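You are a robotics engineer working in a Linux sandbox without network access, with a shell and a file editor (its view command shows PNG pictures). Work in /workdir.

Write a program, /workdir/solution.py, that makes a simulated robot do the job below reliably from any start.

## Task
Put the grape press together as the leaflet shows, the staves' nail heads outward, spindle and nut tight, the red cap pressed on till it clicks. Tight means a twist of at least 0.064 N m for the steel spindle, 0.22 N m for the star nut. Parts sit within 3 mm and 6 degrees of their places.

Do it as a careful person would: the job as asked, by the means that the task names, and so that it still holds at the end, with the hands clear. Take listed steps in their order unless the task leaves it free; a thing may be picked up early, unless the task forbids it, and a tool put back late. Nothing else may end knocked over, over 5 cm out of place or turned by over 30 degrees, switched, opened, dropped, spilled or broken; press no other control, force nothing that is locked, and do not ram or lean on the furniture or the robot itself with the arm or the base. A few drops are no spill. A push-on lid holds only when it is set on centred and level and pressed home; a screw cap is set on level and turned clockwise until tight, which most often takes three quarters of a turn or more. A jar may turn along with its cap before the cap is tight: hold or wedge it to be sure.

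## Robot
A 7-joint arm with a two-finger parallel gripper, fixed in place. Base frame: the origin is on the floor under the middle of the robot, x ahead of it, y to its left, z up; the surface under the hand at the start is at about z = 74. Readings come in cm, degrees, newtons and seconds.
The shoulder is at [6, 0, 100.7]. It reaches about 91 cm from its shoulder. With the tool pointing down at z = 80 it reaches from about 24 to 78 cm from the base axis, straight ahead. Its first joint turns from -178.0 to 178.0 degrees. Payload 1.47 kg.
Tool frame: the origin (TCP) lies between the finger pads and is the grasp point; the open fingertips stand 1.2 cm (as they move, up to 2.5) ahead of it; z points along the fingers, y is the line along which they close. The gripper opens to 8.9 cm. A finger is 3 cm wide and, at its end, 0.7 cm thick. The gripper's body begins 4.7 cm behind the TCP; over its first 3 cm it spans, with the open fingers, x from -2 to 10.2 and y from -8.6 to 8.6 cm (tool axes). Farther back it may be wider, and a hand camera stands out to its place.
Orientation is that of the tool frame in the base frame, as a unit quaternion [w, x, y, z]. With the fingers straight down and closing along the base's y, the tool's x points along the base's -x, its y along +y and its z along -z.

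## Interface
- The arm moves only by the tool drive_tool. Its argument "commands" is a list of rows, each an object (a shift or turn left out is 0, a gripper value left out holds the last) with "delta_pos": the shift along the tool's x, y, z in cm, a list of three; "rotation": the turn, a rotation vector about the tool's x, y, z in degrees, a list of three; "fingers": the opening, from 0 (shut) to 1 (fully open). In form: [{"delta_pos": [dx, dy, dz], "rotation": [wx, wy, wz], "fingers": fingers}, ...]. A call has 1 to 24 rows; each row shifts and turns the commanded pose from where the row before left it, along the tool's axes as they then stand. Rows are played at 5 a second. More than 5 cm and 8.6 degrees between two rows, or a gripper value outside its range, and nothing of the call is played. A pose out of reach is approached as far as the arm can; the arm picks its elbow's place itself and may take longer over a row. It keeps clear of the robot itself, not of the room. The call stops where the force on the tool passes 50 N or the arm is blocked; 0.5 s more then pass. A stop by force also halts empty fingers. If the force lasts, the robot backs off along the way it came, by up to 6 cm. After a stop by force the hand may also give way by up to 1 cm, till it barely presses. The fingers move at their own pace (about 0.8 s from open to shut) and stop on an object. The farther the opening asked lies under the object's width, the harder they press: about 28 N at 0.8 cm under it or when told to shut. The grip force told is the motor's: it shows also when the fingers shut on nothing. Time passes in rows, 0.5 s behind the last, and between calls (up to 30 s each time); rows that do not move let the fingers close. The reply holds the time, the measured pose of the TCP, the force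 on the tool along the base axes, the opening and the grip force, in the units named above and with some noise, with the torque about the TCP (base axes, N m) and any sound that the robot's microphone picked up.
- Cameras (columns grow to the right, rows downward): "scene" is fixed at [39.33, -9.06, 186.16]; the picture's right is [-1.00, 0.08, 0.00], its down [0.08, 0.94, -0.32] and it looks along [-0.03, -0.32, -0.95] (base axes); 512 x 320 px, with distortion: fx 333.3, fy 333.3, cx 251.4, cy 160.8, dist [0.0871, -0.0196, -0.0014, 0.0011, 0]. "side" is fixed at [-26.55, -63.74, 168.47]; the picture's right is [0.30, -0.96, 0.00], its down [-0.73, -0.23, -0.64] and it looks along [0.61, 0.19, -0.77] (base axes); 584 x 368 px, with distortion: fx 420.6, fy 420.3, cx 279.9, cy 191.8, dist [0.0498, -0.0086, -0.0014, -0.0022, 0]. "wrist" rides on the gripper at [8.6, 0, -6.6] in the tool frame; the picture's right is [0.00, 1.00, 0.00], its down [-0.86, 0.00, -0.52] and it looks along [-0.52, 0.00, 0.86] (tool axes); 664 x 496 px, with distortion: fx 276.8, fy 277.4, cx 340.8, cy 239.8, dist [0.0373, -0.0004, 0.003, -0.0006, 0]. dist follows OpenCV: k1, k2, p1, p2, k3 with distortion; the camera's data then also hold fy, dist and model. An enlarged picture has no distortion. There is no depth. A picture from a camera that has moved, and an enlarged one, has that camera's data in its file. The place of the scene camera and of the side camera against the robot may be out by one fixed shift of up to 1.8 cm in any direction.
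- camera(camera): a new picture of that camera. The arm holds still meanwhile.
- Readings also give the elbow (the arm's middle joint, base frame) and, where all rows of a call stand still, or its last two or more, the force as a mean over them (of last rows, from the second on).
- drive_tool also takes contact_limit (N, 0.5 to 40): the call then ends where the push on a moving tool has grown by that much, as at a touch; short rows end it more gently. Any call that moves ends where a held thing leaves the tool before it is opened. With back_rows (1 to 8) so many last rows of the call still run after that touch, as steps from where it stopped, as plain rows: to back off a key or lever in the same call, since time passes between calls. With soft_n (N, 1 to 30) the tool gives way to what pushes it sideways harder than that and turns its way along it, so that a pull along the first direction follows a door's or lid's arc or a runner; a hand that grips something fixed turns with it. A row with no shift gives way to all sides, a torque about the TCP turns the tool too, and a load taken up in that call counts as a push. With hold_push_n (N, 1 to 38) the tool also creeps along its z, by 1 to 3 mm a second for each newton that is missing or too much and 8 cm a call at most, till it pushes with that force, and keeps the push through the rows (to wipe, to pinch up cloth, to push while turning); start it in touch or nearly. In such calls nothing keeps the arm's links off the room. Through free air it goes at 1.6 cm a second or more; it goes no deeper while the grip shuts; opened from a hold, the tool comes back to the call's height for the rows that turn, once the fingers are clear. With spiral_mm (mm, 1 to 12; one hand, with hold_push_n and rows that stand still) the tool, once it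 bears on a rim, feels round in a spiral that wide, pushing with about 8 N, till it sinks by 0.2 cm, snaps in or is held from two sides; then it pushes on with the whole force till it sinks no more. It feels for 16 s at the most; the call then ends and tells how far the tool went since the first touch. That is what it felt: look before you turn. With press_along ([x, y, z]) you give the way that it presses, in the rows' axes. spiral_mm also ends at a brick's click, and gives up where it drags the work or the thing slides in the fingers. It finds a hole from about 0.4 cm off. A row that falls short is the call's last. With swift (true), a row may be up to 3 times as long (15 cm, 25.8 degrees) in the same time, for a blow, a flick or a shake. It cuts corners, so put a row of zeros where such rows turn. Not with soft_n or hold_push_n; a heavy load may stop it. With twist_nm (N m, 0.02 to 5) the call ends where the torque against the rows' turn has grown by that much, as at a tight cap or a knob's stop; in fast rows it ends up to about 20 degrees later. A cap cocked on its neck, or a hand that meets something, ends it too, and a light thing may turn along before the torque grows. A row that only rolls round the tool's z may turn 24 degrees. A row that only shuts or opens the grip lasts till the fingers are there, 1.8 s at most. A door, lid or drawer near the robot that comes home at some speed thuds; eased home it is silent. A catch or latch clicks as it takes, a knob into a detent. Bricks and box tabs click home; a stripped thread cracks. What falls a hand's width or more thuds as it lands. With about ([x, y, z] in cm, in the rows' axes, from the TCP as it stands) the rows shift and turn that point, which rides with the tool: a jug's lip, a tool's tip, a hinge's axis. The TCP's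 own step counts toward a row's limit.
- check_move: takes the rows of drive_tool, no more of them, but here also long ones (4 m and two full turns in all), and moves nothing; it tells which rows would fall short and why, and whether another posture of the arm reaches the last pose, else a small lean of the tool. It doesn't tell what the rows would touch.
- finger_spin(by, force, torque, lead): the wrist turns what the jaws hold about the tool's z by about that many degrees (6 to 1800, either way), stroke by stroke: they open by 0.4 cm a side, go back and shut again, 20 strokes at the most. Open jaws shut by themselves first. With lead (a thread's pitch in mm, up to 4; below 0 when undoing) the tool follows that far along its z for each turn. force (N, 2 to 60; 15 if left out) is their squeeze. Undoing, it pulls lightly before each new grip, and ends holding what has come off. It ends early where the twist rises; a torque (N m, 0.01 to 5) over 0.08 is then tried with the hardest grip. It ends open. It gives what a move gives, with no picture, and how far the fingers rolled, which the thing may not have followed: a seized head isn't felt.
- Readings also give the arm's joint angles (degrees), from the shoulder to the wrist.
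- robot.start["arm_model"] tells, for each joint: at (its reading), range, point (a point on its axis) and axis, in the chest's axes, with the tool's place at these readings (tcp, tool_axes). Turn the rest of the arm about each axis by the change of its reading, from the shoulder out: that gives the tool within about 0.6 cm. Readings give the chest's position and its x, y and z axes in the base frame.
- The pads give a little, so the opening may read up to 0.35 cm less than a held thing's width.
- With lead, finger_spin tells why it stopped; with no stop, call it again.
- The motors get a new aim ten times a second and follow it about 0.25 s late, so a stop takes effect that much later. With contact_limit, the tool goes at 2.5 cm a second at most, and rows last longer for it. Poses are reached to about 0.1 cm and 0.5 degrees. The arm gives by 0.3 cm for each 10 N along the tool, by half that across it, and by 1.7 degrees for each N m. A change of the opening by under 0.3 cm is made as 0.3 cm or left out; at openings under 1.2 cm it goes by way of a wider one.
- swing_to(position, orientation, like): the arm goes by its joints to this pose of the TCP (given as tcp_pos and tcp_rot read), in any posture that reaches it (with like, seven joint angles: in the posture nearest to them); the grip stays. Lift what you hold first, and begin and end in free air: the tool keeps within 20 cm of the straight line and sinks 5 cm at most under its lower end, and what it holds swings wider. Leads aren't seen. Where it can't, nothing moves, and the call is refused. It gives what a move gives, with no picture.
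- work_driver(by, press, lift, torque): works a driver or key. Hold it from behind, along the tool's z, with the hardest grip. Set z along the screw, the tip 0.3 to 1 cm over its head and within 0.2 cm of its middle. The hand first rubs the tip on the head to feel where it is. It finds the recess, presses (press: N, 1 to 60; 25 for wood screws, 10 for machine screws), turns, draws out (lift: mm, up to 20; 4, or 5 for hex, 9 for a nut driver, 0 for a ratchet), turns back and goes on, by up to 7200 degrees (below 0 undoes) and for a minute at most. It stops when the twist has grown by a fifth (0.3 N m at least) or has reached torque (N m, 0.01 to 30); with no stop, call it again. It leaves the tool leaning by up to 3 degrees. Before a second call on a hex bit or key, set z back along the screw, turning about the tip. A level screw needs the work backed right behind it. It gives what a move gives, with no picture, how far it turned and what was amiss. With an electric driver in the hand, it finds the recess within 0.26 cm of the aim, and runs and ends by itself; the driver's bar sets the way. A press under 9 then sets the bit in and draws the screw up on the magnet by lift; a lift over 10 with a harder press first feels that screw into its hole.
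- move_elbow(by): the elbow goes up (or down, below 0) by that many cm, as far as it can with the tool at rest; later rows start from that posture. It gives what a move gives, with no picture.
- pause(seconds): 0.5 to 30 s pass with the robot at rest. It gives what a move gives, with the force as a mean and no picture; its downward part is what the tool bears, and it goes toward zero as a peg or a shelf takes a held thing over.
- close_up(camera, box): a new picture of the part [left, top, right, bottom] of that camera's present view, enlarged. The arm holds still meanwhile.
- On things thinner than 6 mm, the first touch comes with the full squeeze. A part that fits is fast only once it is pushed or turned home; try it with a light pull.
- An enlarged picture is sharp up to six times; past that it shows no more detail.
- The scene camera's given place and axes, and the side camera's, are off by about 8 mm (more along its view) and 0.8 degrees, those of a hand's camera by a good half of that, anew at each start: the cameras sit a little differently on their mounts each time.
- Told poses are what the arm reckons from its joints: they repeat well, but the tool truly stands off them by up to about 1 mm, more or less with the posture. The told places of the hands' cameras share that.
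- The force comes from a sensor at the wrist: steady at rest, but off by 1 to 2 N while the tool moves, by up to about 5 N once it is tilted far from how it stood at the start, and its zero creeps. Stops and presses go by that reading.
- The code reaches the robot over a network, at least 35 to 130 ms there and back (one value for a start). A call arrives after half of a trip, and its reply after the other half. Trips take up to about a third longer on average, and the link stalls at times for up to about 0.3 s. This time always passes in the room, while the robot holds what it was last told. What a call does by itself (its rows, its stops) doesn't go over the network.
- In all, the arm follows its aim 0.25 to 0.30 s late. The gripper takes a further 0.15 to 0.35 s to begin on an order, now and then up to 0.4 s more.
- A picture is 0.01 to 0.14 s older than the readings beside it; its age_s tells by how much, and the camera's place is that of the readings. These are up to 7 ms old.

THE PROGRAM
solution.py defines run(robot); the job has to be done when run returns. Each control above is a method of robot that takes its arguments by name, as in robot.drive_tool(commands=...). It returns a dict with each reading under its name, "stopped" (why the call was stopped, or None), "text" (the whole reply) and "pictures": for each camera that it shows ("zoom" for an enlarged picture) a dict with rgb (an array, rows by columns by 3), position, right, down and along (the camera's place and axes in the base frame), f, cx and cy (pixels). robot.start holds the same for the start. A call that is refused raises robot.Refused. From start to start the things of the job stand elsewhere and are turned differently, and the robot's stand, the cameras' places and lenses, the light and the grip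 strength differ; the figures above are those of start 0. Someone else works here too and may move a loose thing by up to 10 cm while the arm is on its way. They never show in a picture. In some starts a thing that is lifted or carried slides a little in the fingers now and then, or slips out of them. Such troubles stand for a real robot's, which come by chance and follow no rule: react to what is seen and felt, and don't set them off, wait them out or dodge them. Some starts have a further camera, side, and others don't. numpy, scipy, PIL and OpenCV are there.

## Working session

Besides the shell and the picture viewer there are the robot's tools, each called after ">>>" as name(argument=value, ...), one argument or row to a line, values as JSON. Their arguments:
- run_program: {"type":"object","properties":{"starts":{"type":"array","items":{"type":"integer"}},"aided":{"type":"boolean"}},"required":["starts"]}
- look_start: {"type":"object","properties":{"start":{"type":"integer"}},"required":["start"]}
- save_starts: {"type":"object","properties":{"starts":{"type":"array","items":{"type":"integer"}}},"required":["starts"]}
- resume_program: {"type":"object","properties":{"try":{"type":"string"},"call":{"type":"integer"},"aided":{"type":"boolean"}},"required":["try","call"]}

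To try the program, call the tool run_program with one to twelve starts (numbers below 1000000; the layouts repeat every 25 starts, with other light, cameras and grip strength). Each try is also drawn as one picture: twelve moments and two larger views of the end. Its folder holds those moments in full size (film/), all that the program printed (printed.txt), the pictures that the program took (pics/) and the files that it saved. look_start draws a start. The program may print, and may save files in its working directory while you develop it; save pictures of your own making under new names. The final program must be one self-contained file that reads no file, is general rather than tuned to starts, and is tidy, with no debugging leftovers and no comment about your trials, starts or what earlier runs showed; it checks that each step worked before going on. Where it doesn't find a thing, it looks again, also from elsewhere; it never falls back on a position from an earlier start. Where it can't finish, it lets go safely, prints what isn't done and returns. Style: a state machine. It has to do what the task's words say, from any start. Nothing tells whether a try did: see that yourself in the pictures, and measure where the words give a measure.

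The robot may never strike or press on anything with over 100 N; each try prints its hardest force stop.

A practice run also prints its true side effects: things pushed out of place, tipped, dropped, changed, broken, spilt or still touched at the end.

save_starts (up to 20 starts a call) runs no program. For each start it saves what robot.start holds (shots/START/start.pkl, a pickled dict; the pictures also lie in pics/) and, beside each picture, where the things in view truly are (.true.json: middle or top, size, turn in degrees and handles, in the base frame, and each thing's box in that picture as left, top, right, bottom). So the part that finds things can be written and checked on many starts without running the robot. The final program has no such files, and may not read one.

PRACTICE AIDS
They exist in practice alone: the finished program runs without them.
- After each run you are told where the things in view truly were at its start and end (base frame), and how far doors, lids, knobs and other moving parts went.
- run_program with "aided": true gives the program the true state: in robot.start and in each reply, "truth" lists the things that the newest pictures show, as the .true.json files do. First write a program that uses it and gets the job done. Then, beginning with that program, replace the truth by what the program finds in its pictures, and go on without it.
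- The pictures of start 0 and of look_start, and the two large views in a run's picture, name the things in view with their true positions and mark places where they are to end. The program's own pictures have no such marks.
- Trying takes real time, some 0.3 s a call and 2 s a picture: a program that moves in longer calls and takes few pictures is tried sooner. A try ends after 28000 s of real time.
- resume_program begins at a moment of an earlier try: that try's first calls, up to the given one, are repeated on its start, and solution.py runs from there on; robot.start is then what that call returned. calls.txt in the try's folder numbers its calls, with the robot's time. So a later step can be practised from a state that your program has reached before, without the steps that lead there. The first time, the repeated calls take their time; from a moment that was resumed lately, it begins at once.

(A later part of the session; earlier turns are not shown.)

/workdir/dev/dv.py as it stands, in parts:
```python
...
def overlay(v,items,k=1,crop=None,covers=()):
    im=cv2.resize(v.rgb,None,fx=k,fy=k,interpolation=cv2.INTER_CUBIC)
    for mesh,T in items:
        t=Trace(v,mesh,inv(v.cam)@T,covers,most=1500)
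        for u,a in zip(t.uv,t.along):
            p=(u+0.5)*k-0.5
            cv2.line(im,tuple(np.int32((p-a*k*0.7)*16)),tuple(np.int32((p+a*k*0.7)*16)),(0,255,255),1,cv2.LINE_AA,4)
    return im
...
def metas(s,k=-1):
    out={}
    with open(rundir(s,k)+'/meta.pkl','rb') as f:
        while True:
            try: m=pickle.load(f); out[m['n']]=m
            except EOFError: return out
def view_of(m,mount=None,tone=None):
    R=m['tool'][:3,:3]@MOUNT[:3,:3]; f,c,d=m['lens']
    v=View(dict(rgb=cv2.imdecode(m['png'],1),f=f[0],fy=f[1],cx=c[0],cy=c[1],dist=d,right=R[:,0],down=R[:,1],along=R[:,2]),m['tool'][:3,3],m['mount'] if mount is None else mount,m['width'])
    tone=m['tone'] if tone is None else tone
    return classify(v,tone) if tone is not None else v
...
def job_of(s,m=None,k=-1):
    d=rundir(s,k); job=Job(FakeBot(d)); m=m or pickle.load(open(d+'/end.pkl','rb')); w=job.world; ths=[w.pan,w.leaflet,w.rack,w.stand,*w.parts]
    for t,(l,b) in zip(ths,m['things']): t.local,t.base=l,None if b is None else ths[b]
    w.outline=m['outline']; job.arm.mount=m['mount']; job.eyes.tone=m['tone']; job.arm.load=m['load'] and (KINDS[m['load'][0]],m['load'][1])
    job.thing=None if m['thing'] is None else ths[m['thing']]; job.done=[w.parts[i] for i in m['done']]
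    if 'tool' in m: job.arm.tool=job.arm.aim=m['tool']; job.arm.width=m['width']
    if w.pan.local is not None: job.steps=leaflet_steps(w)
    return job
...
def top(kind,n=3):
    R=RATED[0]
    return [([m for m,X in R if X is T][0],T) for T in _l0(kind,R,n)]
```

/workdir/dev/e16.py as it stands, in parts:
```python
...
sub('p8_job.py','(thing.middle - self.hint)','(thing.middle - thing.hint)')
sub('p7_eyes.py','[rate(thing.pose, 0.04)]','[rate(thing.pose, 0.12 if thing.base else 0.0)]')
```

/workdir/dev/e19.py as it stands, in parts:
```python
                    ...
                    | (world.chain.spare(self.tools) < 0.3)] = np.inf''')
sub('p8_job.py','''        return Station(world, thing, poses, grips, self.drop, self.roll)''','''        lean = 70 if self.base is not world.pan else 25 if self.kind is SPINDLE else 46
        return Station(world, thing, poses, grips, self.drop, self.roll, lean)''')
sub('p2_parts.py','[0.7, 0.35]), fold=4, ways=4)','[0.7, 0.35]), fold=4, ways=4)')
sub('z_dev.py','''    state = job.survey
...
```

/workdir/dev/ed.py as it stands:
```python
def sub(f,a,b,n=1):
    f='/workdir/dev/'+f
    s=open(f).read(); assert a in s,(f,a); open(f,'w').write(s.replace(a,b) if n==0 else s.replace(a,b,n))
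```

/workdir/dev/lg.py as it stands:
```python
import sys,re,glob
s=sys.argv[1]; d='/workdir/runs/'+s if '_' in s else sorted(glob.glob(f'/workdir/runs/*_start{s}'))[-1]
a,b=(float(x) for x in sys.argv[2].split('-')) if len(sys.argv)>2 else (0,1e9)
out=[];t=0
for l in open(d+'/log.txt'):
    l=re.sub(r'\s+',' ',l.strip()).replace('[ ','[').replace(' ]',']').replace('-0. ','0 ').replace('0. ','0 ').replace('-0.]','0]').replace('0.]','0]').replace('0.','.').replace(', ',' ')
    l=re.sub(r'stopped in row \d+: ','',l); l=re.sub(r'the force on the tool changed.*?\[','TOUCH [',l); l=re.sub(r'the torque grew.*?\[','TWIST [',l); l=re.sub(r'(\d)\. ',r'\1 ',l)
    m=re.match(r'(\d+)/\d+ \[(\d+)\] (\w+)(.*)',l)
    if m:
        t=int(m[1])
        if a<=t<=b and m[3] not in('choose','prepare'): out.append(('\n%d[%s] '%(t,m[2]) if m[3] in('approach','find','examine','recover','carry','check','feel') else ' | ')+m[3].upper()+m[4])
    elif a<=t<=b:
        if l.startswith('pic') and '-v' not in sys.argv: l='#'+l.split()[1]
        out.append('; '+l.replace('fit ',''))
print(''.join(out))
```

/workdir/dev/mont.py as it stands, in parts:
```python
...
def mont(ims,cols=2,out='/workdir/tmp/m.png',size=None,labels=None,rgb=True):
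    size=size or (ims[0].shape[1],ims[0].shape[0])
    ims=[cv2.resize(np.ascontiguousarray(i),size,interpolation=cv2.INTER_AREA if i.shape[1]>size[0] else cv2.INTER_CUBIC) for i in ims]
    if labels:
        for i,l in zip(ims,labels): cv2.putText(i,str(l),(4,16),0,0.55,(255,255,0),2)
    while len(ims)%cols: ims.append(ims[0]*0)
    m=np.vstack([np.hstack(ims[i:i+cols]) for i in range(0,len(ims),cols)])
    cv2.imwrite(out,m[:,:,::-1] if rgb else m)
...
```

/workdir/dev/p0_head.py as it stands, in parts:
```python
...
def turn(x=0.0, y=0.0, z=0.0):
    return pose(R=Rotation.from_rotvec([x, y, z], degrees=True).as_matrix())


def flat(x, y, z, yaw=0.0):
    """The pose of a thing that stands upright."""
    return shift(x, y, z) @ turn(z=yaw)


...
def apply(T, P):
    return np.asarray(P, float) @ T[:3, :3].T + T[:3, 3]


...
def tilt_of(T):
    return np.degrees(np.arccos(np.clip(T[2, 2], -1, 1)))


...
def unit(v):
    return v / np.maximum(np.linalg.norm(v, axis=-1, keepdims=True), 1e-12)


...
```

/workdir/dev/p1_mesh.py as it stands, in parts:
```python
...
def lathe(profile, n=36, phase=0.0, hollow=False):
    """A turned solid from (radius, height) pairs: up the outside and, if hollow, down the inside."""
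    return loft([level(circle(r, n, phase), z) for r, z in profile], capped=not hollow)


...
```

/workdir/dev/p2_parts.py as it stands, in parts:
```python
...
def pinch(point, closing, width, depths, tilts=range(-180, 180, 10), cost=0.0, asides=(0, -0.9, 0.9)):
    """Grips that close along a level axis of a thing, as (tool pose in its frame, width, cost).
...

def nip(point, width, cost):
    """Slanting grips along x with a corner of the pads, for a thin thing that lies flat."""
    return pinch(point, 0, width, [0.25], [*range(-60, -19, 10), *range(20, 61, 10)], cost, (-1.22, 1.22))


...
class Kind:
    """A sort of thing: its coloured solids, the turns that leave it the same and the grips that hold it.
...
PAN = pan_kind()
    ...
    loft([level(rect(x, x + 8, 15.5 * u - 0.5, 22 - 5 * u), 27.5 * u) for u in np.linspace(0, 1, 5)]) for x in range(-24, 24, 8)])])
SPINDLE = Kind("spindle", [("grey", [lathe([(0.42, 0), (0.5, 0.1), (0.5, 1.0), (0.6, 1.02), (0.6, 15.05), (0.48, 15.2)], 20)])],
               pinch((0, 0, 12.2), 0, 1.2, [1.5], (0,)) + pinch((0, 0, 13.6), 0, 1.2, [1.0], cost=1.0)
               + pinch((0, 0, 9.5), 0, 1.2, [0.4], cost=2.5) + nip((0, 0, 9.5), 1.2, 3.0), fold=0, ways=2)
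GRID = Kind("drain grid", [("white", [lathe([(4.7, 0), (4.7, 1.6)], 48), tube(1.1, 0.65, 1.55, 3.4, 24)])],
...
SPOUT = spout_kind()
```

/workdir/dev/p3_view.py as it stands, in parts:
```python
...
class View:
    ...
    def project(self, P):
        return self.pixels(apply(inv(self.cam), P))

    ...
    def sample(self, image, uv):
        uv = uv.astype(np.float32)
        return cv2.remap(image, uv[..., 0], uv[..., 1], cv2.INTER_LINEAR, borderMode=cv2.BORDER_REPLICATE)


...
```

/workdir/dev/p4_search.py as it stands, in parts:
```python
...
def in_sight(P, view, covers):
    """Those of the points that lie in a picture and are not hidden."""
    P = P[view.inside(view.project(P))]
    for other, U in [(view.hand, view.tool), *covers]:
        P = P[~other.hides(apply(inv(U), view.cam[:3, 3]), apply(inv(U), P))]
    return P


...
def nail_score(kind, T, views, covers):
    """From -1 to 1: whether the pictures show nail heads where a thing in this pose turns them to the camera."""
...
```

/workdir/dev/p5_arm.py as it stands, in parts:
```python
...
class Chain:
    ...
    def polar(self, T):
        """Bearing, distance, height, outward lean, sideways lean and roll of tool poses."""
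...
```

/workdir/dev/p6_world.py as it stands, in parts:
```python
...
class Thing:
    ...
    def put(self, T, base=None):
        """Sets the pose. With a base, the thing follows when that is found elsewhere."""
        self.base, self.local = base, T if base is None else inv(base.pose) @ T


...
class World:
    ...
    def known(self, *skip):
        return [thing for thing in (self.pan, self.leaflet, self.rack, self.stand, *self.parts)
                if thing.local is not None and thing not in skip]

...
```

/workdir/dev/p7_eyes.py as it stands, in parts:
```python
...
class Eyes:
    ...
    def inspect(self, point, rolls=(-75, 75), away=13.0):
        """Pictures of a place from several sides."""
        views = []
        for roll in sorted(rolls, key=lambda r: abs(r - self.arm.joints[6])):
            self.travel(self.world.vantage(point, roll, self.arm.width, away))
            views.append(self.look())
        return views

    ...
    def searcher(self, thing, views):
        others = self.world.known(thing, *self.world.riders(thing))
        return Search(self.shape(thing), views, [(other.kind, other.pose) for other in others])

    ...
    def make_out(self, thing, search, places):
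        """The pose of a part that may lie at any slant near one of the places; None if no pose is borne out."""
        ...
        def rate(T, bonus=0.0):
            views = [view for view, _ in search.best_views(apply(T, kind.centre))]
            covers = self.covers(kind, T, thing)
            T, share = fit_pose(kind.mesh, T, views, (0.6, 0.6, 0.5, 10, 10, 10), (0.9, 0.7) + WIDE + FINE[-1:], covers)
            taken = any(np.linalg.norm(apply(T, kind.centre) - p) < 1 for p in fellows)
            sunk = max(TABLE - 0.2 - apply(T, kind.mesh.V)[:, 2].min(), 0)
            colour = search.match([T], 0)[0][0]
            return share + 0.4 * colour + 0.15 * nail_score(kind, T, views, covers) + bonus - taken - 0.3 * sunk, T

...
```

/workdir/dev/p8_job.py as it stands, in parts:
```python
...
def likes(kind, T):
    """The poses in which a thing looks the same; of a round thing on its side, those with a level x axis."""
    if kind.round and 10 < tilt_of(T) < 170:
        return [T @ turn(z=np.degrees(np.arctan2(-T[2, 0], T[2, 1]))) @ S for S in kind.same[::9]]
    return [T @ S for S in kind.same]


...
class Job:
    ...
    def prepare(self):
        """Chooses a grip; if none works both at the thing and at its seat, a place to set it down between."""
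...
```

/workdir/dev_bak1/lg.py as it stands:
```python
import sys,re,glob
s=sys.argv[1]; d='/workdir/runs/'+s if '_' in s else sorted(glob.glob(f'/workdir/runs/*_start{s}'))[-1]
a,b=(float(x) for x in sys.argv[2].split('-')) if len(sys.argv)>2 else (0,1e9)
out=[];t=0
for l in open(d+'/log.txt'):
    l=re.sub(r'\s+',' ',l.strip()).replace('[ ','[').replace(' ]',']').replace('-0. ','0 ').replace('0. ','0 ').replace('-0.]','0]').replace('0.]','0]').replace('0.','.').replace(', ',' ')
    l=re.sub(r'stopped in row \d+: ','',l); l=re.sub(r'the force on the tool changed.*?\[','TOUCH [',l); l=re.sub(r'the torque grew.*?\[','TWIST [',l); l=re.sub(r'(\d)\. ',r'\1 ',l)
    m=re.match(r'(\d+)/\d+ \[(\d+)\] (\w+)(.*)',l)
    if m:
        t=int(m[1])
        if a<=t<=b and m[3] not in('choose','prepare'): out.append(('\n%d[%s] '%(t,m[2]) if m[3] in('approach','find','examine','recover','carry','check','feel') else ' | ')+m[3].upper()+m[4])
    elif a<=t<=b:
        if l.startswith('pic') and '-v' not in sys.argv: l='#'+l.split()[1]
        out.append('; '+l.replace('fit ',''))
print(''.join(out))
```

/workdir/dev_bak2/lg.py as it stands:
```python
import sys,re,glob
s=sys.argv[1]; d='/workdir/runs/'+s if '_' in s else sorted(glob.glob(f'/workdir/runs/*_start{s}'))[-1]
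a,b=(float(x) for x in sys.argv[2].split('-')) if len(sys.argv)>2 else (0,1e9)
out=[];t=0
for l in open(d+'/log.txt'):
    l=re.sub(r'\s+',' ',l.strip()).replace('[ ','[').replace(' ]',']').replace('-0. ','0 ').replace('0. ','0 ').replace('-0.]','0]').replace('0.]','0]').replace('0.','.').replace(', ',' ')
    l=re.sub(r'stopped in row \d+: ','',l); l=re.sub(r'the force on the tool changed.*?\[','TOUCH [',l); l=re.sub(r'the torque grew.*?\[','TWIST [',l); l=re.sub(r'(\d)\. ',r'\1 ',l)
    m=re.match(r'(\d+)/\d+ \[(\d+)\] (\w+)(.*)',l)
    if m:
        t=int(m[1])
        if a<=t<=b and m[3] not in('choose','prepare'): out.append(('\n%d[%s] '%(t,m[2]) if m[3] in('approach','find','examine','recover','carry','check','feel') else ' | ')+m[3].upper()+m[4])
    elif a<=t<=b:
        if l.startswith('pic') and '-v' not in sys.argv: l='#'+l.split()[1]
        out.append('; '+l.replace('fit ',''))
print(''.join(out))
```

```bash
cd /workdir/dev; python lg.py 024_start2 766-800; python - <<'E'
from dv import *
M=metas('024_start2')
ims=[]
for n in (26,27,80):
    m=M[n]; v=view_of(m); job=job_of('024_start2',M[n+1])
    items=[(t.kind.mesh,t.pose) for t in job.world.known() if t.kind in (SPINDLE,PAN,SPOUT)]
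    ims.append(overlay(v,items))
mont(ims,3) if False else None
import inspect; print(inspect.signature(mont))
cv2.imwrite('/workdir/tmp/m.png',np.hstack(ims)[...,::-1])
E
```

```text
766[6] CARRY w 5.45 F [.4 .1 .3]; #80; cup r.25 s.88 [-.1 .02 .1] [.1 -.8 0]; pan+ r.25 s.74 [-.03 .02 -.02] [0 0 .1] | LOWER; stop TOUCH [67.04 -8.7 86.11] F [.5 -.4 1.3] M [-.03 .07 .0] w 5.45
773[6] FEEL [.07 -.07 6.21] F [.5 -.4 1.3]
774[6] CARRY w 5.45 F [1 -.2 .2]; #81; cup r.25 s.85 [-.05 0 .01] [.2 -2 0]; pan+ r.25 s.73 [-.02 0 -.02] [0 0 0] | LOWER; stop TOUCH [66.94 -8.61 86.14] F [.5 -.2 1.2] M [.01 .06 -.01] w 5.45
779[6] FEEL [-.04 -.06 6.23] F [.5 -.2 1.2]
780[6] CARRY w 5.45 F [.6 -.1 .2]; #82; cup r.25 s.89 [-.02 0 -.01] [.1 -1.1 0]; pan+ r.25 s.75 [.04 -.03 -.02] [0 0 .1] | LOWER [.14 .01]; stop TOUCH [67.07 -8.62 86.15] F [.5 -.4 1.5] M [.01 .07 -.01] w 5.45
785[6] FEEL [.11 -.07 6.24] F [.5 -.4 1.5]
786[6] CARRY w 5.45 F [.3 -.3 .1]; #83; cup r.25 s.88 [-.01 0 -.01] [.1 -.7 0]; pan+ r.25 s.73 [0 .03 -.02] [0 0 -.1] | LOWER [-.14 -.01]; stop TOUCH [66.87 -8.54 86.14] F [.4 .1 1.2] M [.01 .08 -.01] w 5.45
791[6] FEEL [-.11 -.01 6.24] F [.4 .1 1.2]
792[6] CARRY w 5.45 F [.5 -.1 0]; #84; cup r.25 s.87 [-.01 0 -.01] [0 -.7 0]; pan+ r.25 s.76 [-.01 .01 -.02] [0 0 0] | LOWER [-.01 .14]; stop TOUCH [66.94 -8.31 86.14] F [.4 -.2 .7] M [.02 .07 -.01] w 5.41
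797[6] FEEL [-.05 .19 6.25] F [.4 -.2 .7]
798[6] CARRY w 5.41 F [.4 0 .3]; #85; cup r.25 s.88 [-.01 0 -.01] [0 -1 0]; pan+ r.25 s.75 [.03 -.04 -.02] [0 0 .1] | LOWER [.01 -.14]; stop TOUCH [67.05 -8.76 86.13] F [.4 -.4 1.5] M [-.02 .05 -.01] w 5.41
(ims, cols=2, out='/workdir/tmp/m.png', size=None, labels=None, rgb=True)
```

View /workdir/tmp/m.png

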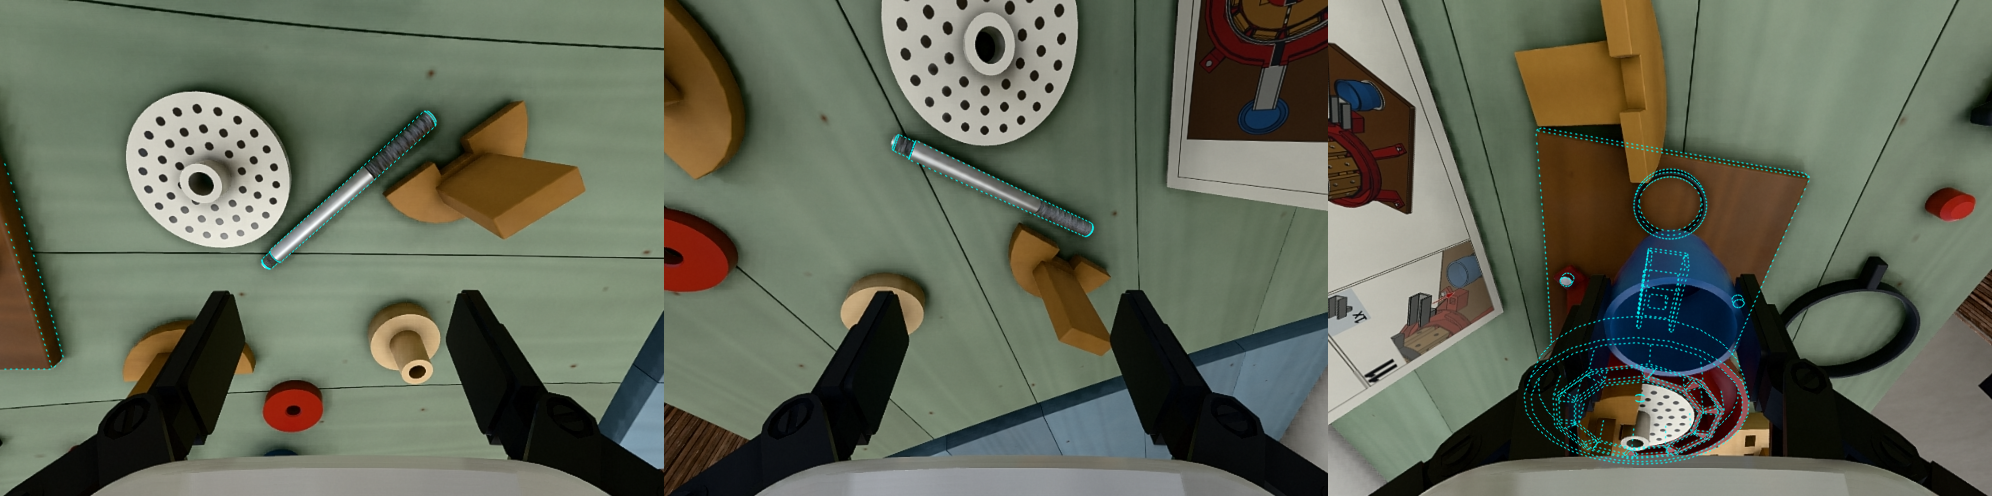

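```bash
cd /workdir/dev; python lg.py 024_start8 142-420 | cut -c1-420; echo; python lg.py 024_start7 233-500 | cut -c1-330 | grep -v FEEL | head -40
```

```text
 | INJECT; INJECT spindle [.9 1.8 6.2]; TROUBLE injected | TRACE_DROP; #16; #17; stand+ r.25 s.28 [-.02 .09 0] [0 0 0]; stand+ r.70 s.27 [-.29 -.41 0] [0 0 0]
158[1] FIND; #18; #19; spindle r.70 s.71 [.03 -.2 .01] [0 0 -.1]; spindle r.70 s.75 [-.06 -.18 0] [0 0 -.3]; spindle r.70 s.39 [-.11 .48 0] [0 0 0]
168[1] EXAMINE; #20; #21; #22; out spindle 1.04 [6.9 -18.2 74.7] [-.79 .62 0] 1.02 [6.6 -18.4 74.7] [.85 .53 .01]
182[1] APPROACH spindle w1.2 o2.8 take [-17 59 77 -13 -16 -51.] leave [-24 60 84 70 -7 6.] -> stand; #23; spindle r.25 s.66 [-.01 -.02 0] [.4 -.6 0] | GRASP
208[1] CARRY w 1.19 F [0 -.1 -1.5]; #24; spindle r.25 s.58 [-.05 0 -.02] [.1 0 .3]; stand+ r.25 s.36 [0 .06 0] [0 0 0]; stand+ r.70 s.39 [-.05 -.11 0] [0 0 0]; TROUBLE the stand is not where it was
218[1] RECOVER
220[1] CARRY w 1.19 F [-.3 -.1 -1.6]; #25; spindle r.25 s.48 [-.03 0 0] [.1 -.6 .3]; spindle r.70 s.57 [-.2 -.01 -.08] [.1 .4 .4]; spindle r.70 s.59 [-.19 0 .01] [0 -3.1 .2]; spindle r.70 s.57 [-.37 .01 -.28] [0 -3.4 .2]; spindle r.70 s.54 [-.24 0 -.04] [0 1.3 .2]; spindle r.70 s.52 [-.28 .01 .02] [-.1 -2.5 -.1]; spindle r.70 s.55 [.08 0 -.01] [-.1 1.1 -.1]; spindle r.70 s.51 [.18 -.01 -.07] [.1 -1.3 0] | LOWER; stop
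235[1] CHECK
237[1] FIND; #26; #27; stand r.70 s.81 [0 .01 0] [0 0 0]
248[1] EXAMINE; #28; #29; #30; out spindle 1.04 [61.1 -18.2 74.7] [-.96 -.27 0] 1.02 [6.9 -18.3 74.7] [-.98 .22 .01]
260[1] APPROACH spindle w1.2 o2.8 take [-17 59 77 -13 -16 -52.] leave [-25 60 84 70 -6 5.] -> stand; #31; spindle r.25 s.69 [.03 -.02 0] [0 0 -.1] | GRASP
289[1] CARRY w 1.19 F [.1 -.6 -1.4]; #32; spindle r.25 s.62 [.07 0 -.01] [.1 .3 .3]; stand+ r.25 s.77 [-.05 .01 0] [0 0 0] | LOWER; stop TOUCH [59.87 -25.48 83.96] F [-.1 .0 .4] M [.03 -.03 .07] w 1.19 | RELEASE [.02 .02 -.06] F [-.1 0 .4]
304[1] CHECK
306[1] EXAMINE; #33; #34; #35; out spindle .98 [61.9 -26.8 82.4] [0 0 -1.] .91 [61.9 -26.8 82.2] [0 0 1.]
323[1] APPROACH spindle w1.2 o2.8 take [-26 62 88 0 0 6.] leave [6 63 94 0 0 -93.] -> pan; #36; spindle r.25 s.79 [.01 .04 0] [.2 -.1 0]; colour .22 | GRASP
351[1] CARRY w 1.19 F [.1 0 -1.6]; #37; spindle r.25 s.72 [.02 .03 -.01] [-.2 .1 0]; pan+ r.25 s.76 [.01 .04 0] [0 0 0] | LOWER; stop TOUCH [68.76 6.21 94.11] F [.1 .5 .5] M [.01 -.01 -.01] w 1.19 | START_THREAD [.02 .06 -.03] F [.1 .5 .5]
374[1] FEEL [-.02 .21 .96] F [.2 .1 -1.4]
375[1] CARRY w 1.19 F [.2 .1 -1.5]; #38; spindle r.25 s.77 [.1 .01 0] [-.1 .8 0]; pan+ r.25 s.76 [-.01 0 .01] [0 0 0] | LOWER; stop TOUCH [68.72 6.09 94.26] F [.0 .1 .2] M [.0 .02 -.01] w 1.19 | START_THREAD [-.02 -.04 .12] F [0 .1 .2]
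396[1] FEEL [-.21 .09 1.13] F [.1 .1 -1.7]
397[1] CARRY w 1.19 F [.3 .2 -1.6]; #39; spindle r.25 s.75 [0 .01 0] [-.1 -.2 0]; pan+ r.25 s.76 [0 0 .01] [0 0 0] | LOWER [-.14 -.02]; stop TOUCH [68.61 6.09 94.25] F [.5 .1 .2] M [.02 -.01 .0] w 1.19 | START_THREAD [-.13 -.03 .12] F [.5 .1 .2]
419[1] FEEL [-.06 .23 1.12] F [.4 0 -1.5]
420[1] CARRY w 1.19 F [.4 .3 -1.5]; #40; spindle r.25 s.69 [-.05 0 -.01] [0 -.3 0]; pan+ r.25 s.76 [.03 .03 .01] [0 0 0]

 | INJECT; INJECT spindle [6.7 8.3 8.8]; stop None thud [52.49 -25.24 96.83] F [.2 .3 .0] M [-.04 .03 .0] w 2.69; TROUBLE injected | TRACE_DROP
240[1] FIND; #24; #25; spindle r.70 s.76 [-.1 .03 0] [0 0 -.5]; spindle r.70 s.67 [-.07 -.1 .01] [0 0 -.7]; spindle r.70 s.51 [.17 .26 0] [0 0 -.1]
250[1] EXAMINE; #26; #27; #28; out spindle 1.04 [46.6 -25.9 74.7] [-.83 -.56 .04] 1.03 [46.2 -26.2 74.7] [-.94 -.35 0]
261[1] APPROACH spindle w1.2 o2.8 take [-30 49 77 -22 -36 121.] leave [-37 52 85 -2 -50 -87.] -> stand; #29; spindle r.25 s.62 [.02 .03 0] [0 0 -.6] | GRASP
294[1] CARRY w 1.21 F [.4 .4 -1.2]; #30; spindle r.25 s.73 [.08 -.02 0] [.3 .6 -.2]; stand+ r.25 s.41 [.04 -.1 0] [0 0 -.1]; stand+ r.70 s.89 [.04 -.31 0] [0 0 0] | LOWER; stop TOUCH [47.55 -31.96 88.89] F [.3 .4 -.3] M [-.09 .01 .05] w 1.21
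306[1] CARRY w 1.21 F [.1 .2 -1.6]; #31; spindle r.25 s.77 [-.03 0 -.01] [.1 .2 -.2]; stand+ r.25 s.84 [.01 -.01 0] [0 0 0] | LOWER; stop TOUCH [47.53 -31.88 88.89] F [.4 .2 .1] M [-.05 .0 .04] w 1.21
311[1] CARRY w 1.21 F [0 .2 -1.3]; #32; spindle r.25 s.61 [-.02 0 0] [.2 .4 -.2]; stand+ r.25 s.83 [0 -.01 0] [0 0 0] | LOWER [-.11 .09]; stop TOUCH [47.4 -31.82 88.82] F [.7 .1 -.1] M [-.04 .01 .01] w 1.21
317[1] CARRY w 1.21 F [.1 .4 -1.5]; #33; spindle r.25 s.61 [.08 -.01 -.01] [0 -.2 .2]; stand+ r.25 s.83 [-.02 .01 0] [0 0 0] | LOWER [.11 -.09]; stop TOUCH [47.54 -32.01 88.86] F [.2 .3 -.1] M [-.08 -.01 .05] w 1.21
322[1] CARRY w 1.21 F [.1 .4 -1.4]; #34; spindle r.25 s.76 [-.03 0 0] [0 -.2 -.1]; stand+ r.25 s.87 [-.01 -.03 0] [0 0 0] | LOWER [-.09 -.11]; stop TOUCH [47.44 -32.08 88.89] F [.1 .2 .1] M [-.05 -.01 .04] w 1.21
327[1] CARRY w 1.21 F [.5 .4 -1.4]; #35; spindle r.25 s.75 [-.01 .01 -.01] [0 .3 -.1]; stand+ r.25 s.86 [.03 .01 0] [0 0 -.1] | LOWER [.09 .11]; stop TOUCH [47.63 -31.8 88.84] F [.2 .0 .3] M [-.02 -.02 .02] w 1.21
333[1] CARRY w 1.21 F [.1 .2 -1.3]; #36; spindle r.25 s.75 [-.01 0 -.01] [.1 .3 -.2]; stand+ r.25 s.83 [-.03 .01 0] [0 0 0] | LOWER [-.26 .08]; stop TOUCH [47.2 -31.86 88.85] F [.3 .3 -.1] M [-.08 .01 .03] w 1.21
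338[1] CARRY w 1.21 F [.1 .4 -1.4]; #37; spindle r.25 s.76 [.05 -.02 -.01] [.1 -.5 .1]; stand+ r.25 s.85 [0 -.01 0] [0 0 0] | LOWER [.13 -.24]; stop TOUCH [47.57 -32.25 88.85] F [.0 .5 .2] M [-.05 -.01 .05] w 1.21
343[1] RECOVER
344[1] CARRY w 1.21 F [.4 .1 -1.7]; #38; spindle r.25 s.81 [.02 0 .01] [.1 .4 -.1] | LOWER; stop TOUCH [48.65 -24.88 77.14] F [.3 .3 .0] M [-.05 .07 .02] w 1.21 | RELEASE [0 -.02 .07] F [.3 .3 0]
359[1] CHECK
360[1] EXAMINE; #39; #40; #41; out spindle 1.06 [46.4 -26.1 74.8] [.47 .88 .01] 1.06 [46 -26.3 74.7] [-.82 -.57 .01]
373[1] APPROACH spindle w1.2 o2.8 take [-31 49 77 -11 -18 -60] leave [-40 50 84 69 -12 10] -> stand; #42; spindle r.25 s.65 [.01 -.01 0] [.3 -.5 -.3] | GRASP
401[1] CARRY w 1.21 F [.3 0 -1.4]; #43; spindle r.25 s.57 [.05 .01 .01] [-.1 .2 -.1]; stand+ r.25 s.68 [.15 .07 0] [0 0 0] | LOWER; stop TOUCH [44.51 -31.88 84.06] F [-.4 .2 -.2] M [-.05 -.03 .01] w 1.21 | RELEASE [-.01 .05 -.04] F [-.4 .2 -.2]
416[1] CHECK
418[1] EXAMINE; #44; #45; #46; out spindle 1.05 [46 -33.8 82.5] [0 0 -1.] 1.01 [46 -33.7 82.3] [0 0 1.]
431[1] APPROACH spindle w1.2 o2.8 take [-40 52 88 0 0 -7.] leave [-2 55 94 0 0 -95.] -> pan; #47; spindle r.25 s.84 [0 -.01 0] [.2 0 0]; colour .19 | GRASP
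456[1] CARRY w 1.21 F [-.1 .1 -1.6]; #48; spindle r.25 s.75 [.03 .01 .01] [-.1 0 0]; pan+ r.25 s.77 [-.04 -.02 0] [0 0 .1] | LOWER; stop TOUCH [6.88 -1.81 94.31] F [-.1 .2 .2] M [-.02 -.04 .0] w 1.21 | START_THREAD [.1 -.02 .18] F [-.1 .2 .2]
478[1] CARRY w 1.21 F [-.2 .3 -1.5]; #49; spindle r.25 s.75 [.01 .02 0] [-.2 .6 0]; pan+ r.25 s.78 [-.01 .02 0] [0 0 0] | LOWER; stop TOUCH [6.81 -1.72 94.12] F [.4 .1 .2] M [.0 .05 .0] w 1.21 | START_THREAD [.01 .02 -.01] F [.4 .1 .2]
500[1] CARRY w 1.21 F [-.1 .3 -1.3]; #50; spindle r.25 s.81 [-.01 .01 0] [0 .2 0]; pan+ r.25 s.79 [-.02 0 -.01] [0 0 0]
```

```bash
cd /workdir/dev; grep -n "def nail_score" -A22 p4_search.py; grep -n "def in_sight" -A22 p4_search.py; python - <<'E'
from dv import *
rows=[]
for s in (2,3,6,7,8,11):
    run=f'024_start{s}'; M=metas(run); cnt=0
    ns=[n for n in M if M[n]['state']=='examine' and M[n]['thing']==4]
    groups=[n for n in ns if n-1 not in ns or (n-ns[0])%3==0 and False]
    strips=[]
    seen=0
    for n in ns:
        if n+1 not in M: continue
        # pose after the examine: first later meta with other state or 3 later
        k=n+1
        while k in M and M[k]['state']=='examine' and k<n+3: k+=1
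        if k not in M: continue
        job=job_of(run,M[k]); th=job.world.parts[0]
        if th.local is None: continue
        v=view_of(M[n]); T=th.pose
        z=np.arange(-0.5,15.7,0.05); side=unit(np.cross(T[:3,2],v.cam[:3,3]-th.middle))
        P=T[:3,3]+z[None,:,None]*T[:3,2]+np.arange(-0.8,0.8,0.05)[:,None,None]*side
        strips.append(v.sample(v.rgb,v.project(P)))
    idx=np.linspace(0,len(strips)-1,9).astype(int) if len(strips)>9 else range(len(strips))
    col=[strips[i] for i in idx]; col+= [np.zeros_like(col[0])]*(9-len(col))
    rows.append(np.vstack(col))
im=np.vstack([np.hstack(rows[:3]),np.hstack(rows[3:])])
cv2.imwrite('/workdir/tmp/m.png',cv2.resize(im,None,fx=1.5,fy=1.5)[...,::-1])
E
```

```text
256:def nail_score(kind, T, views, covers):
257-    """From -1 to 1: whether the pictures show nail heads where a thing in this pose turns them to the camera."""
258-    scores = []
259-    for view in views if kind.nails else ():
260-        for p in in_sight(apply(T, kind.nails), view, covers):
261-            if unit(p - view.cam[:3, 3]) @ T[:3, 1] > 0.3:
262-                head, wood = (view.sample(view.soft, view.project(p + circle(r, 8) @ T[:3, (0, 2)].T)[None])[0] for r in (0.1, 0.5))
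263-                scores.append(2 * ramp(np.linalg.norm(np.median(head, 0) - np.median(wood, 0)), 12, 35) - 1)
264-    return sum(scores) / max(len(scores), 2)
265-
266-
267-def calibrate(views, pan):
268-    """The wrist camera's pose on the hand, and the pan's pose, from pictures of the pan."""
269-    sightings = []
270-    for view in views:
271-        start = Search(PAN, [view]).match([pan], 2.5)[0][1]
272-        ray = unit(apply(start, (0, 0, 7)) - view.cam[:3, 3])
273-        T, share = max((fit_pose(PAN.mesh, shift(*ray * d) @ start, [view], (1, 1, 1, 0.7, 0.7, 2), WIDE)
274-                        for d in (-1.4, -0.7, 0, 0.7, 1.4)), key=lambda f: f[1])
275-        if share > 0.62:
276-            sightings.append((view.tool, apply(inv(view.cam) @ T, MARKS)))
277-
278-    if len(sightings) < 4:
242:def in_sight(P, view, covers):
243-    """Those of the points that lie in a picture and are not hidden."""
244-    P = P[view.inside(view.project(P))]
245-    for other, U in [(view.hand, view.tool), *covers]:
246-        P = P[~other.hides(apply(inv(U), view.cam[:3, 3]), apply(inv(U), P))]
247-    return P
248-
249-
250-def colour_share(kind, T, view, covers=()):
251-    """How much of the thing's visible surface has its colour in a picture."""
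252-    P = in_sight(apply(T, kind.dots[::len(kind.dots) // 400 + 1]), view, covers)
253-    return float(view.sample(view.colours[kind.colour], view.project(P)[None]).mean()) if len(P) > 5 else 0.0
254-
255-
256-def nail_score(kind, T, views, covers):
257-    """From -1 to 1: whether the pictures show nail heads where a thing in this pose turns them to the camera."""
258-    scores = []
259-    for view in views if kind.nails else ():
260-        for p in in_sight(apply(T, kind.nails), view, covers):
261-            if unit(p - view.cam[:3, 3]) @ T[:3, 1] > 0.3:
262-                head, wood = (view.sample(view.soft, view.project(p + circle(r, 8) @ T[:3, (0, 2)].T)[None])[0] for r in (0.1, 0.5))
263-                scores.append(2 * ramp(np.linalg.norm(np.median(head, 0) - np.median(wood, 0)), 12, 35) - 1)
264-    return sum(scores) / max(len(scores), 2)
```

View /workdir/tmp/m.png

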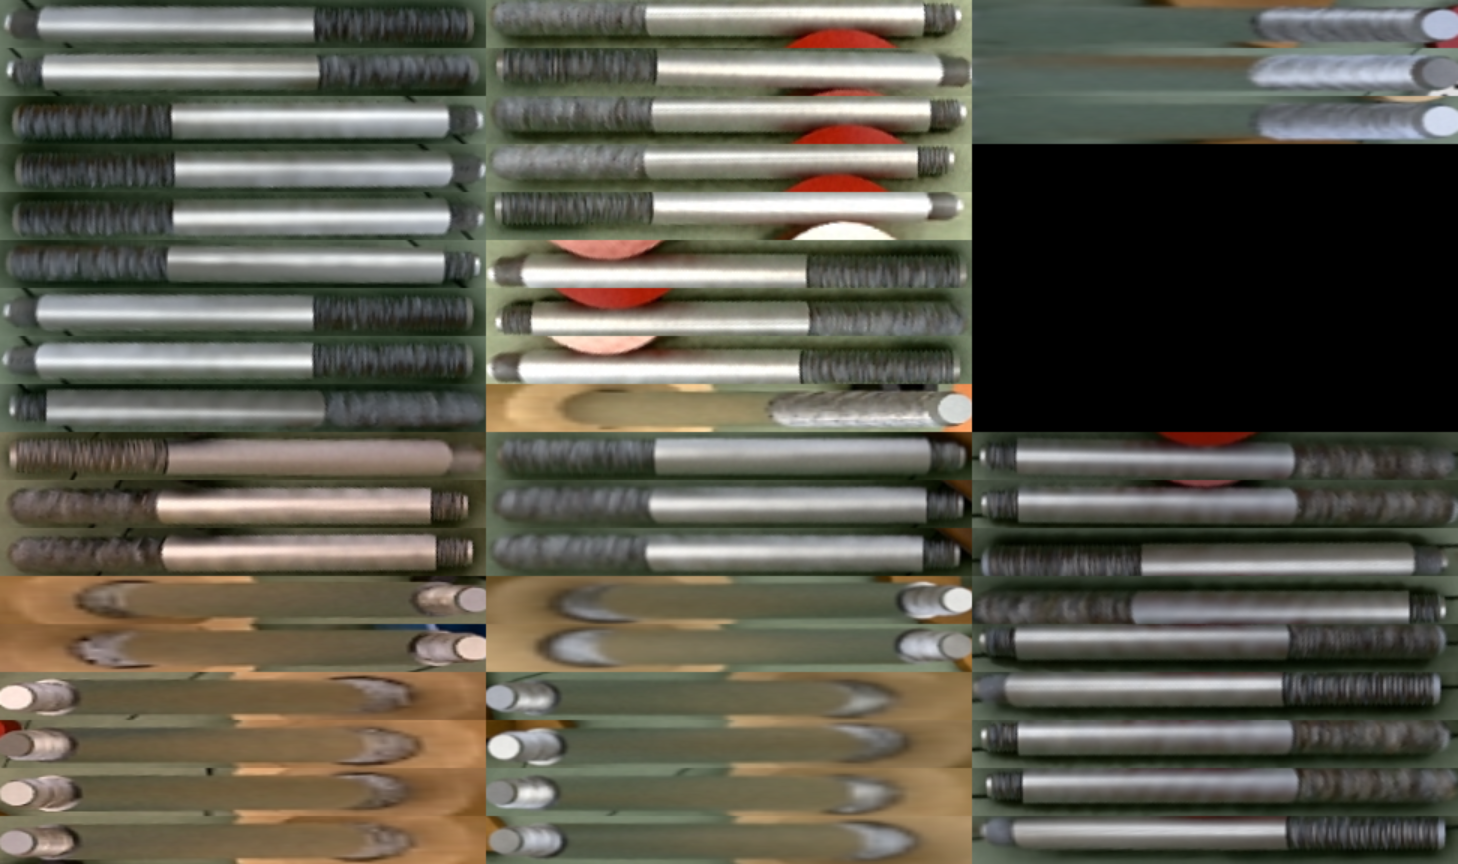

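```bash
cd /workdir/dev; cat ed.py; cat > /tmp/e1.py <<'E'
from ed import sub
sub('p2_parts.py','''SPINDLE = Kind("spindle", [("grey", [lathe([(0.42, 0), (0.5, 0.1), (0.5, 1.0), (0.6, 1.02), (0.6, 15.05), (0.48, 15.2)], 20)])],
               pinch((0, 0, 12.2), 0, 1.2, [1.5], (0,)) + pinch((0, 0, 13.6), 0, 1.2, [1.0], cost=1.0)
               + pinch((0, 0, 9.5), 0, 1.2, [0.4], cost=2.5) + nip((0, 0, 9.5), 1.2, 3.0), fold=0, ways=2)''',
'''SPINDLE = Kind("spindle", [("grey", [lathe([(0.42, 0), (0.5, 0.1), (0.5, 1.0), (0.6, 1.02), (0.6, 10.05)], 20),
                                     lathe([(0.59, 10.0), (0.59, 15.05), (0.48, 15.2)], 20)])],
               pinch((0, 0, 12.2), 0, 1.2, [1.5], (0,)) + pinch((0, 0, 13.6), 0, 1.2, [1.0], cost=1.0)
               + [grip for z in (9.5, 7.0, 12.0, 4.5, 2.5) for cost in [2.5 + abs(z - 9) / 4]
                  for grip in pinch((0, 0, z), 0, 1.2, [0.4, 0.25], (-100, -90, -80, 80, 90, 100), cost)
                  + nip((0, 0, z), 1.2, cost + 0.5, (*range(20, 71, 10), *range(110, 161, 10)))], fold=0, ways=2)''')
sub('p2_parts.py','''def nip(point, width, cost):
    """Slanting grips along x with a corner of the pads, for a thin thing that lies flat."""
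    return pinch(point, 0, width, [0.25], [*range(-60, -19, 10), *range(20, 61, 10)], cost, (-1.22, 1.22))''',
'''def nip(point, width, cost, tilts=range(20, 61, 10)):
    """Slanting grips along x with a corner of the pads, for a thin thing that lies flat."""
    return pinch(point, 0, width, [0.25], [sign * tilt for tilt in tilts for sign in (-1, 1)], cost, (-1.22, 1.22))''')
sub('p4_search.py','''def calibrate(views, pan):''','''def thread_score(kind, T, views, covers):
    """From -1 to 1: whether the spindle is darker where this pose has its long thread than at its other end."""
    scores = []
    for view in views if kind is SPINDLE else ():
        ends = [in_sight(apply(T, [(0, 0, z) for z in np.arange(low, low + 3.5, 0.25)]), view, covers) for low in (1.5, 10.5)]
        if min(map(len, ends)) > 3 and abs(unit(ends[0][0] - view.cam[:3, 3]) @ T[:3, 2]) < 0.85:
            shank, thread = (view.sample(view.rgb, view.project(P)[None]).mean() + 1 for P in ends)
            scores.append(np.clip(4 * np.log(shank / thread), -1, 1))
    return sum(scores) / max(len(scores), 2)


def calibrate(views, pan):''')
sub('p7_eyes.py','''            return share + 0.4 * colour + 0.15 * nail_score(kind, T, views, covers) + bonus - taken - 0.3 * sunk, T''',
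'''            marks = nail_score(kind, T, views, covers) + thread_score(kind, T, views, covers)
            return share + 0.4 * colour + 0.15 * marks + bonus - taken - 0.3 * sunk, T''')
sub('p8_job.py','''    """The poses in which a thing looks the same; of a round thing on its side, those with a level x axis."""
    if kind.round and 10 < tilt_of(T) < 170:
        return [T @ turn(z=np.degrees(np.arctan2(-T[2, 0], T[2, 1]))) @ S for S in kind.same[::9]]''',
'''    """The poses in which a thing looks the same; of a round thing on its side, those with a nearly level x axis."""
    if kind.round and 10 < tilt_of(T) < 170:
        level_x = np.degrees(np.arctan2(-T[2, 0], T[2, 1]))
        return [T @ turn(z=level_x + slant) @ S for S in kind.same[::9] for slant in (0, -7, 7, -14, 14)]''')
E
python /tmp/e1.py; cat > t31.py <<'E'
from dv import *
import time
for s in sys.argv[1:]:
    run=f'024_start{s}'; M=metas(run)
    ns=[n for n in M if M[n]['state']=='examine' and M[n]['thing']==4]
    for g in range(0,min(len(ns),6),3):
        grp=ns[g:g+3]; job=job_of(run,M[grp[-1]]); th=job.world.parts[0]; views=[view_of(M[n]) for n in grp]
        t0=time.time(); T=job.eyes.make_out(th,job.eyes.searcher(th,views),[th.middle])
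        print(s,[(round(m,2),apply(U,SPINDLE.centre).round(2),U[:3,2].round(2)) for m,U in top(SPINDLE,2)],round(time.time()-t0))
    if th.base is not None: continue
    th.put(T); job.thing=th; job.seat=job.steps[0]; t0=time.time()
    try:
        job.prepare(); p=job.plan
        print('   ->',job.seat.base and job.seat.base.kind.name,job.arm.chain.polar(p.take).round(),job.arm.chain.polar(p.leave).round(),p.grip[:3,3].round(1),round(time.time()-t0))
    except Trouble as e: print('   ',e,round(time.time()-t0))
E
python t31.py 2 3 6 7 8 11
```

```text
def sub(f,a,b,n=1):
    f='/workdir/dev/'+f
    s=open(f).read(); assert a in s,(f,a); open(f,'w').write(s.replace(a,b) if n==0 else s.replace(a,b,n))
2 [(1.06, array([ 71.08, -33.36,  74.59]), array([ 0.7 , -0.72, -0.01])), (1.03, array([ 70.85, -33.14,  74.63]), array([-0.69,  0.72, -0.01]))] 12
2 [(0.99, array([ 70.91, -33.2 ,  74.6 ]), array([-0.69,  0.72,  0.  ])), (0.97, array([ 71.09, -33.41,  74.57]), array([ 0.69, -0.72, -0.01]))] 12
    there is no way to grip the spindle 2
3 [(np.float64(0.92), array([60.98, 16.66, 74.44]), array([-0.53,  0.85, -0.03])), (0.91, array([61.03, 16.26, 74.49]), array([ 0.51, -0.86,  0.01]))] 15
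3 [(np.float64(0.94), array([61.1 , 16.46, 74.42]), array([-0.52,  0.85,  0.01])), (np.float64(0.92), array([61.12, 16.27, 74.23]), array([ 0.53, -0.85,  0.02]))] 15
    there is no way to grip the spindle 1
6 [(1.13, array([ 49.32, -27.93,  82.05]), array([ 0., -0.,  1.])), (0.93, array([ 49.35, -27.92,  81.89]), array([ 0.,  0., -1.]))] 11
   -> pan [-33.  52.  88.  -0.   0.   6.] [  6.  56.  94.   0.  -0. -97.] [-0.   0.  13.2] 0
7 [(1.04, array([ 46.61, -25.95,  74.69]), array([ 0.88,  0.48, -0.04])), (1.03, array([ 46.22, -26.16,  74.67]), array([-0.88, -0.48,  0.  ]))] 16
7 [(1.06, array([ 46.36, -26.09,  74.77]), array([ 0.88,  0.48, -0.01])), (1.06, array([ 45.99, -26.32,  74.68]), array([-0.88, -0.48, -0.01]))] 15
   -> stand [-31.  49.  77. -11. -18. -60.] [-40.  50.  84.  69. -12.  10.] [ 0.  -2.3  9.4] 1
8 [(1.04, array([ 60.87, -18.22,  74.75]), array([ 0.83,  0.56, -0.  ])), (1.02, array([ 60.62, -18.36,  74.68]), array([-0.83, -0.56, -0.01]))] 15
8 [(1.04, array([ 61.07, -18.18,  74.73]), array([ 0.82,  0.57, -0.  ])), (1.02, array([ 60.86, -18.32,  74.7 ]), array([-0.82, -0.57, -0.01]))] 15
   -> stand [-17.  59.  77. -13. -16. -52.] [-25.  60.  84.  70.  -6.   5.] [0.  2.3 9.4] 0
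11 [(0.98, array([48.25, 18.03, 74.57]), array([-0.7 ,  0.72, -0.02])), (0.95, array([48.46, 17.85, 74.6 ]), array([ 0.7 , -0.72,  0.02]))] 14
11 [(0.96, array([48.76, 17.97, 74.64]), array([ 0.69, -0.72,  0.02])), (0.94, array([48.57, 18.16, 74.65]), array([-0.69,  0.72, -0.03]))] 15
    there is no way to grip the spindle 5Traceback (most recent call last):
  File "/tmp/e1.py", line 1, in <module>
    from ed import sub
ModuleNotFoundError: No module named 'ed'
```

```bash
cd /workdir/dev; PYTHONPATH=. python /tmp/e1.py; sed -i 's/print(s,\[(round(m,2),apply(U,SPINDLE.centre).round(2),U\[:3,2\].round(2)) for m,U in top(SPINDLE,2)\]/print(s,*["%.2f %s %s"%(m,apply(U,SPINDLE.centre).round(2),U[:3,2].round(2)) for m,U in top(SPINDLE,2)]/' t31.py; python t31.py 2 3 6 7 8 11
```

```text
2 1.22 [ 71.03 -33.3   74.6 ] [ 0.69 -0.72 -0.  ] 0.94 [ 72.59 -34.97  74.66] [ 0.69 -0.73 -0.  ] 13
2 1.17 [ 71.03 -33.32  74.61] [ 0.69 -0.72  0.01] 0.84 [ 72.63 -35.03  74.53] [ 0.68 -0.73 -0.  ] 13
   -> None [ -27.   72.   77.    3.    6. -161.] [-44.  64.  77.   0.  -0.  -5.] [-0.   2.3  7. ] 1
3 1.15 [61.18 16.38 74.53] [ 0.52 -0.85  0.01] 0.93 [61.61 15.48 74.18] [ 0.52 -0.85 -0.01] 19
3 1.07 [61.11 16.32 74.3 ] [ 0.53 -0.85  0.02] 0.89 [61.88 15.49 74.9 ] [ 0.52 -0.86  0.  ] 17
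   -> None [  12.   59.   77.    0.   -1. -109.] [ 13.  55.  77.   0.  -0. -38.] [-0.   2.3 12. ] 1
6 1.11 [ 49.33 -27.93  82.  ] [-0. -0.  1.] 1.04 [ 49.34 -27.92  81.93] [ 0.  0. -1.] 18
   -> pan [-33.  52.  88.  -0.   0.   1.] [  6.  56.  94.   0.  -0. -97.] [-0.   0.  13.2] 0
7 1.19 [ 46.25 -26.15  74.68] [-0.88 -0.48  0.  ] 1.01 [ 45.25 -26.73  74.71] [-0.88 -0.48 -0.03] 18
7 1.19 [ 46.05 -26.31  74.59] [-0.87 -0.49 -0.03] 1.05 [ 46.92 -25.81  74.71] [-0.88 -0.48 -0.03] 16
   -> stand [-32.  48.  77.  11.  19. 119.] [-40.  50.  81.  69. -13.  10.] [ 0.  -2.5  6.6] 1
8 1.23 [ 64.22 -15.87  74.61] [ 0.82  0.57 -0.02] 1.21 [ 60.66 -18.32  74.68] [-0.83 -0.56 -0.01] 16
8 1.21 [ 60.89 -18.31  74.71] [-0.82 -0.57 -0.  ] 1.03 [ 62.53 -17.17  74.73] [ 0.82  0.57 -0.02] 28
   -> stand [-19.  57.  77.  17.  13. 125.] [-25.  59.  84.  70.  -6.   5.] [ 0.  -2.5  9.1] 1
11 1.09 [48.35 18.05 74.51] [-0.68  0.73 -0.03] 0.88 [46.91 19.98 74.86] [-0.69  0.73  0.02] 22
11 1.08 [48.28 18.01 74.54] [-0.69  0.72 -0.03] 0.98 [47.8  18.98 74.78] [-0.69  0.72 -0.01] 19
   -> None [29. 44. 77.  0. -1. 75.] [ 11.  41.  77.   0.   0. -40.] [-0.   2.3 12.9] 11
```

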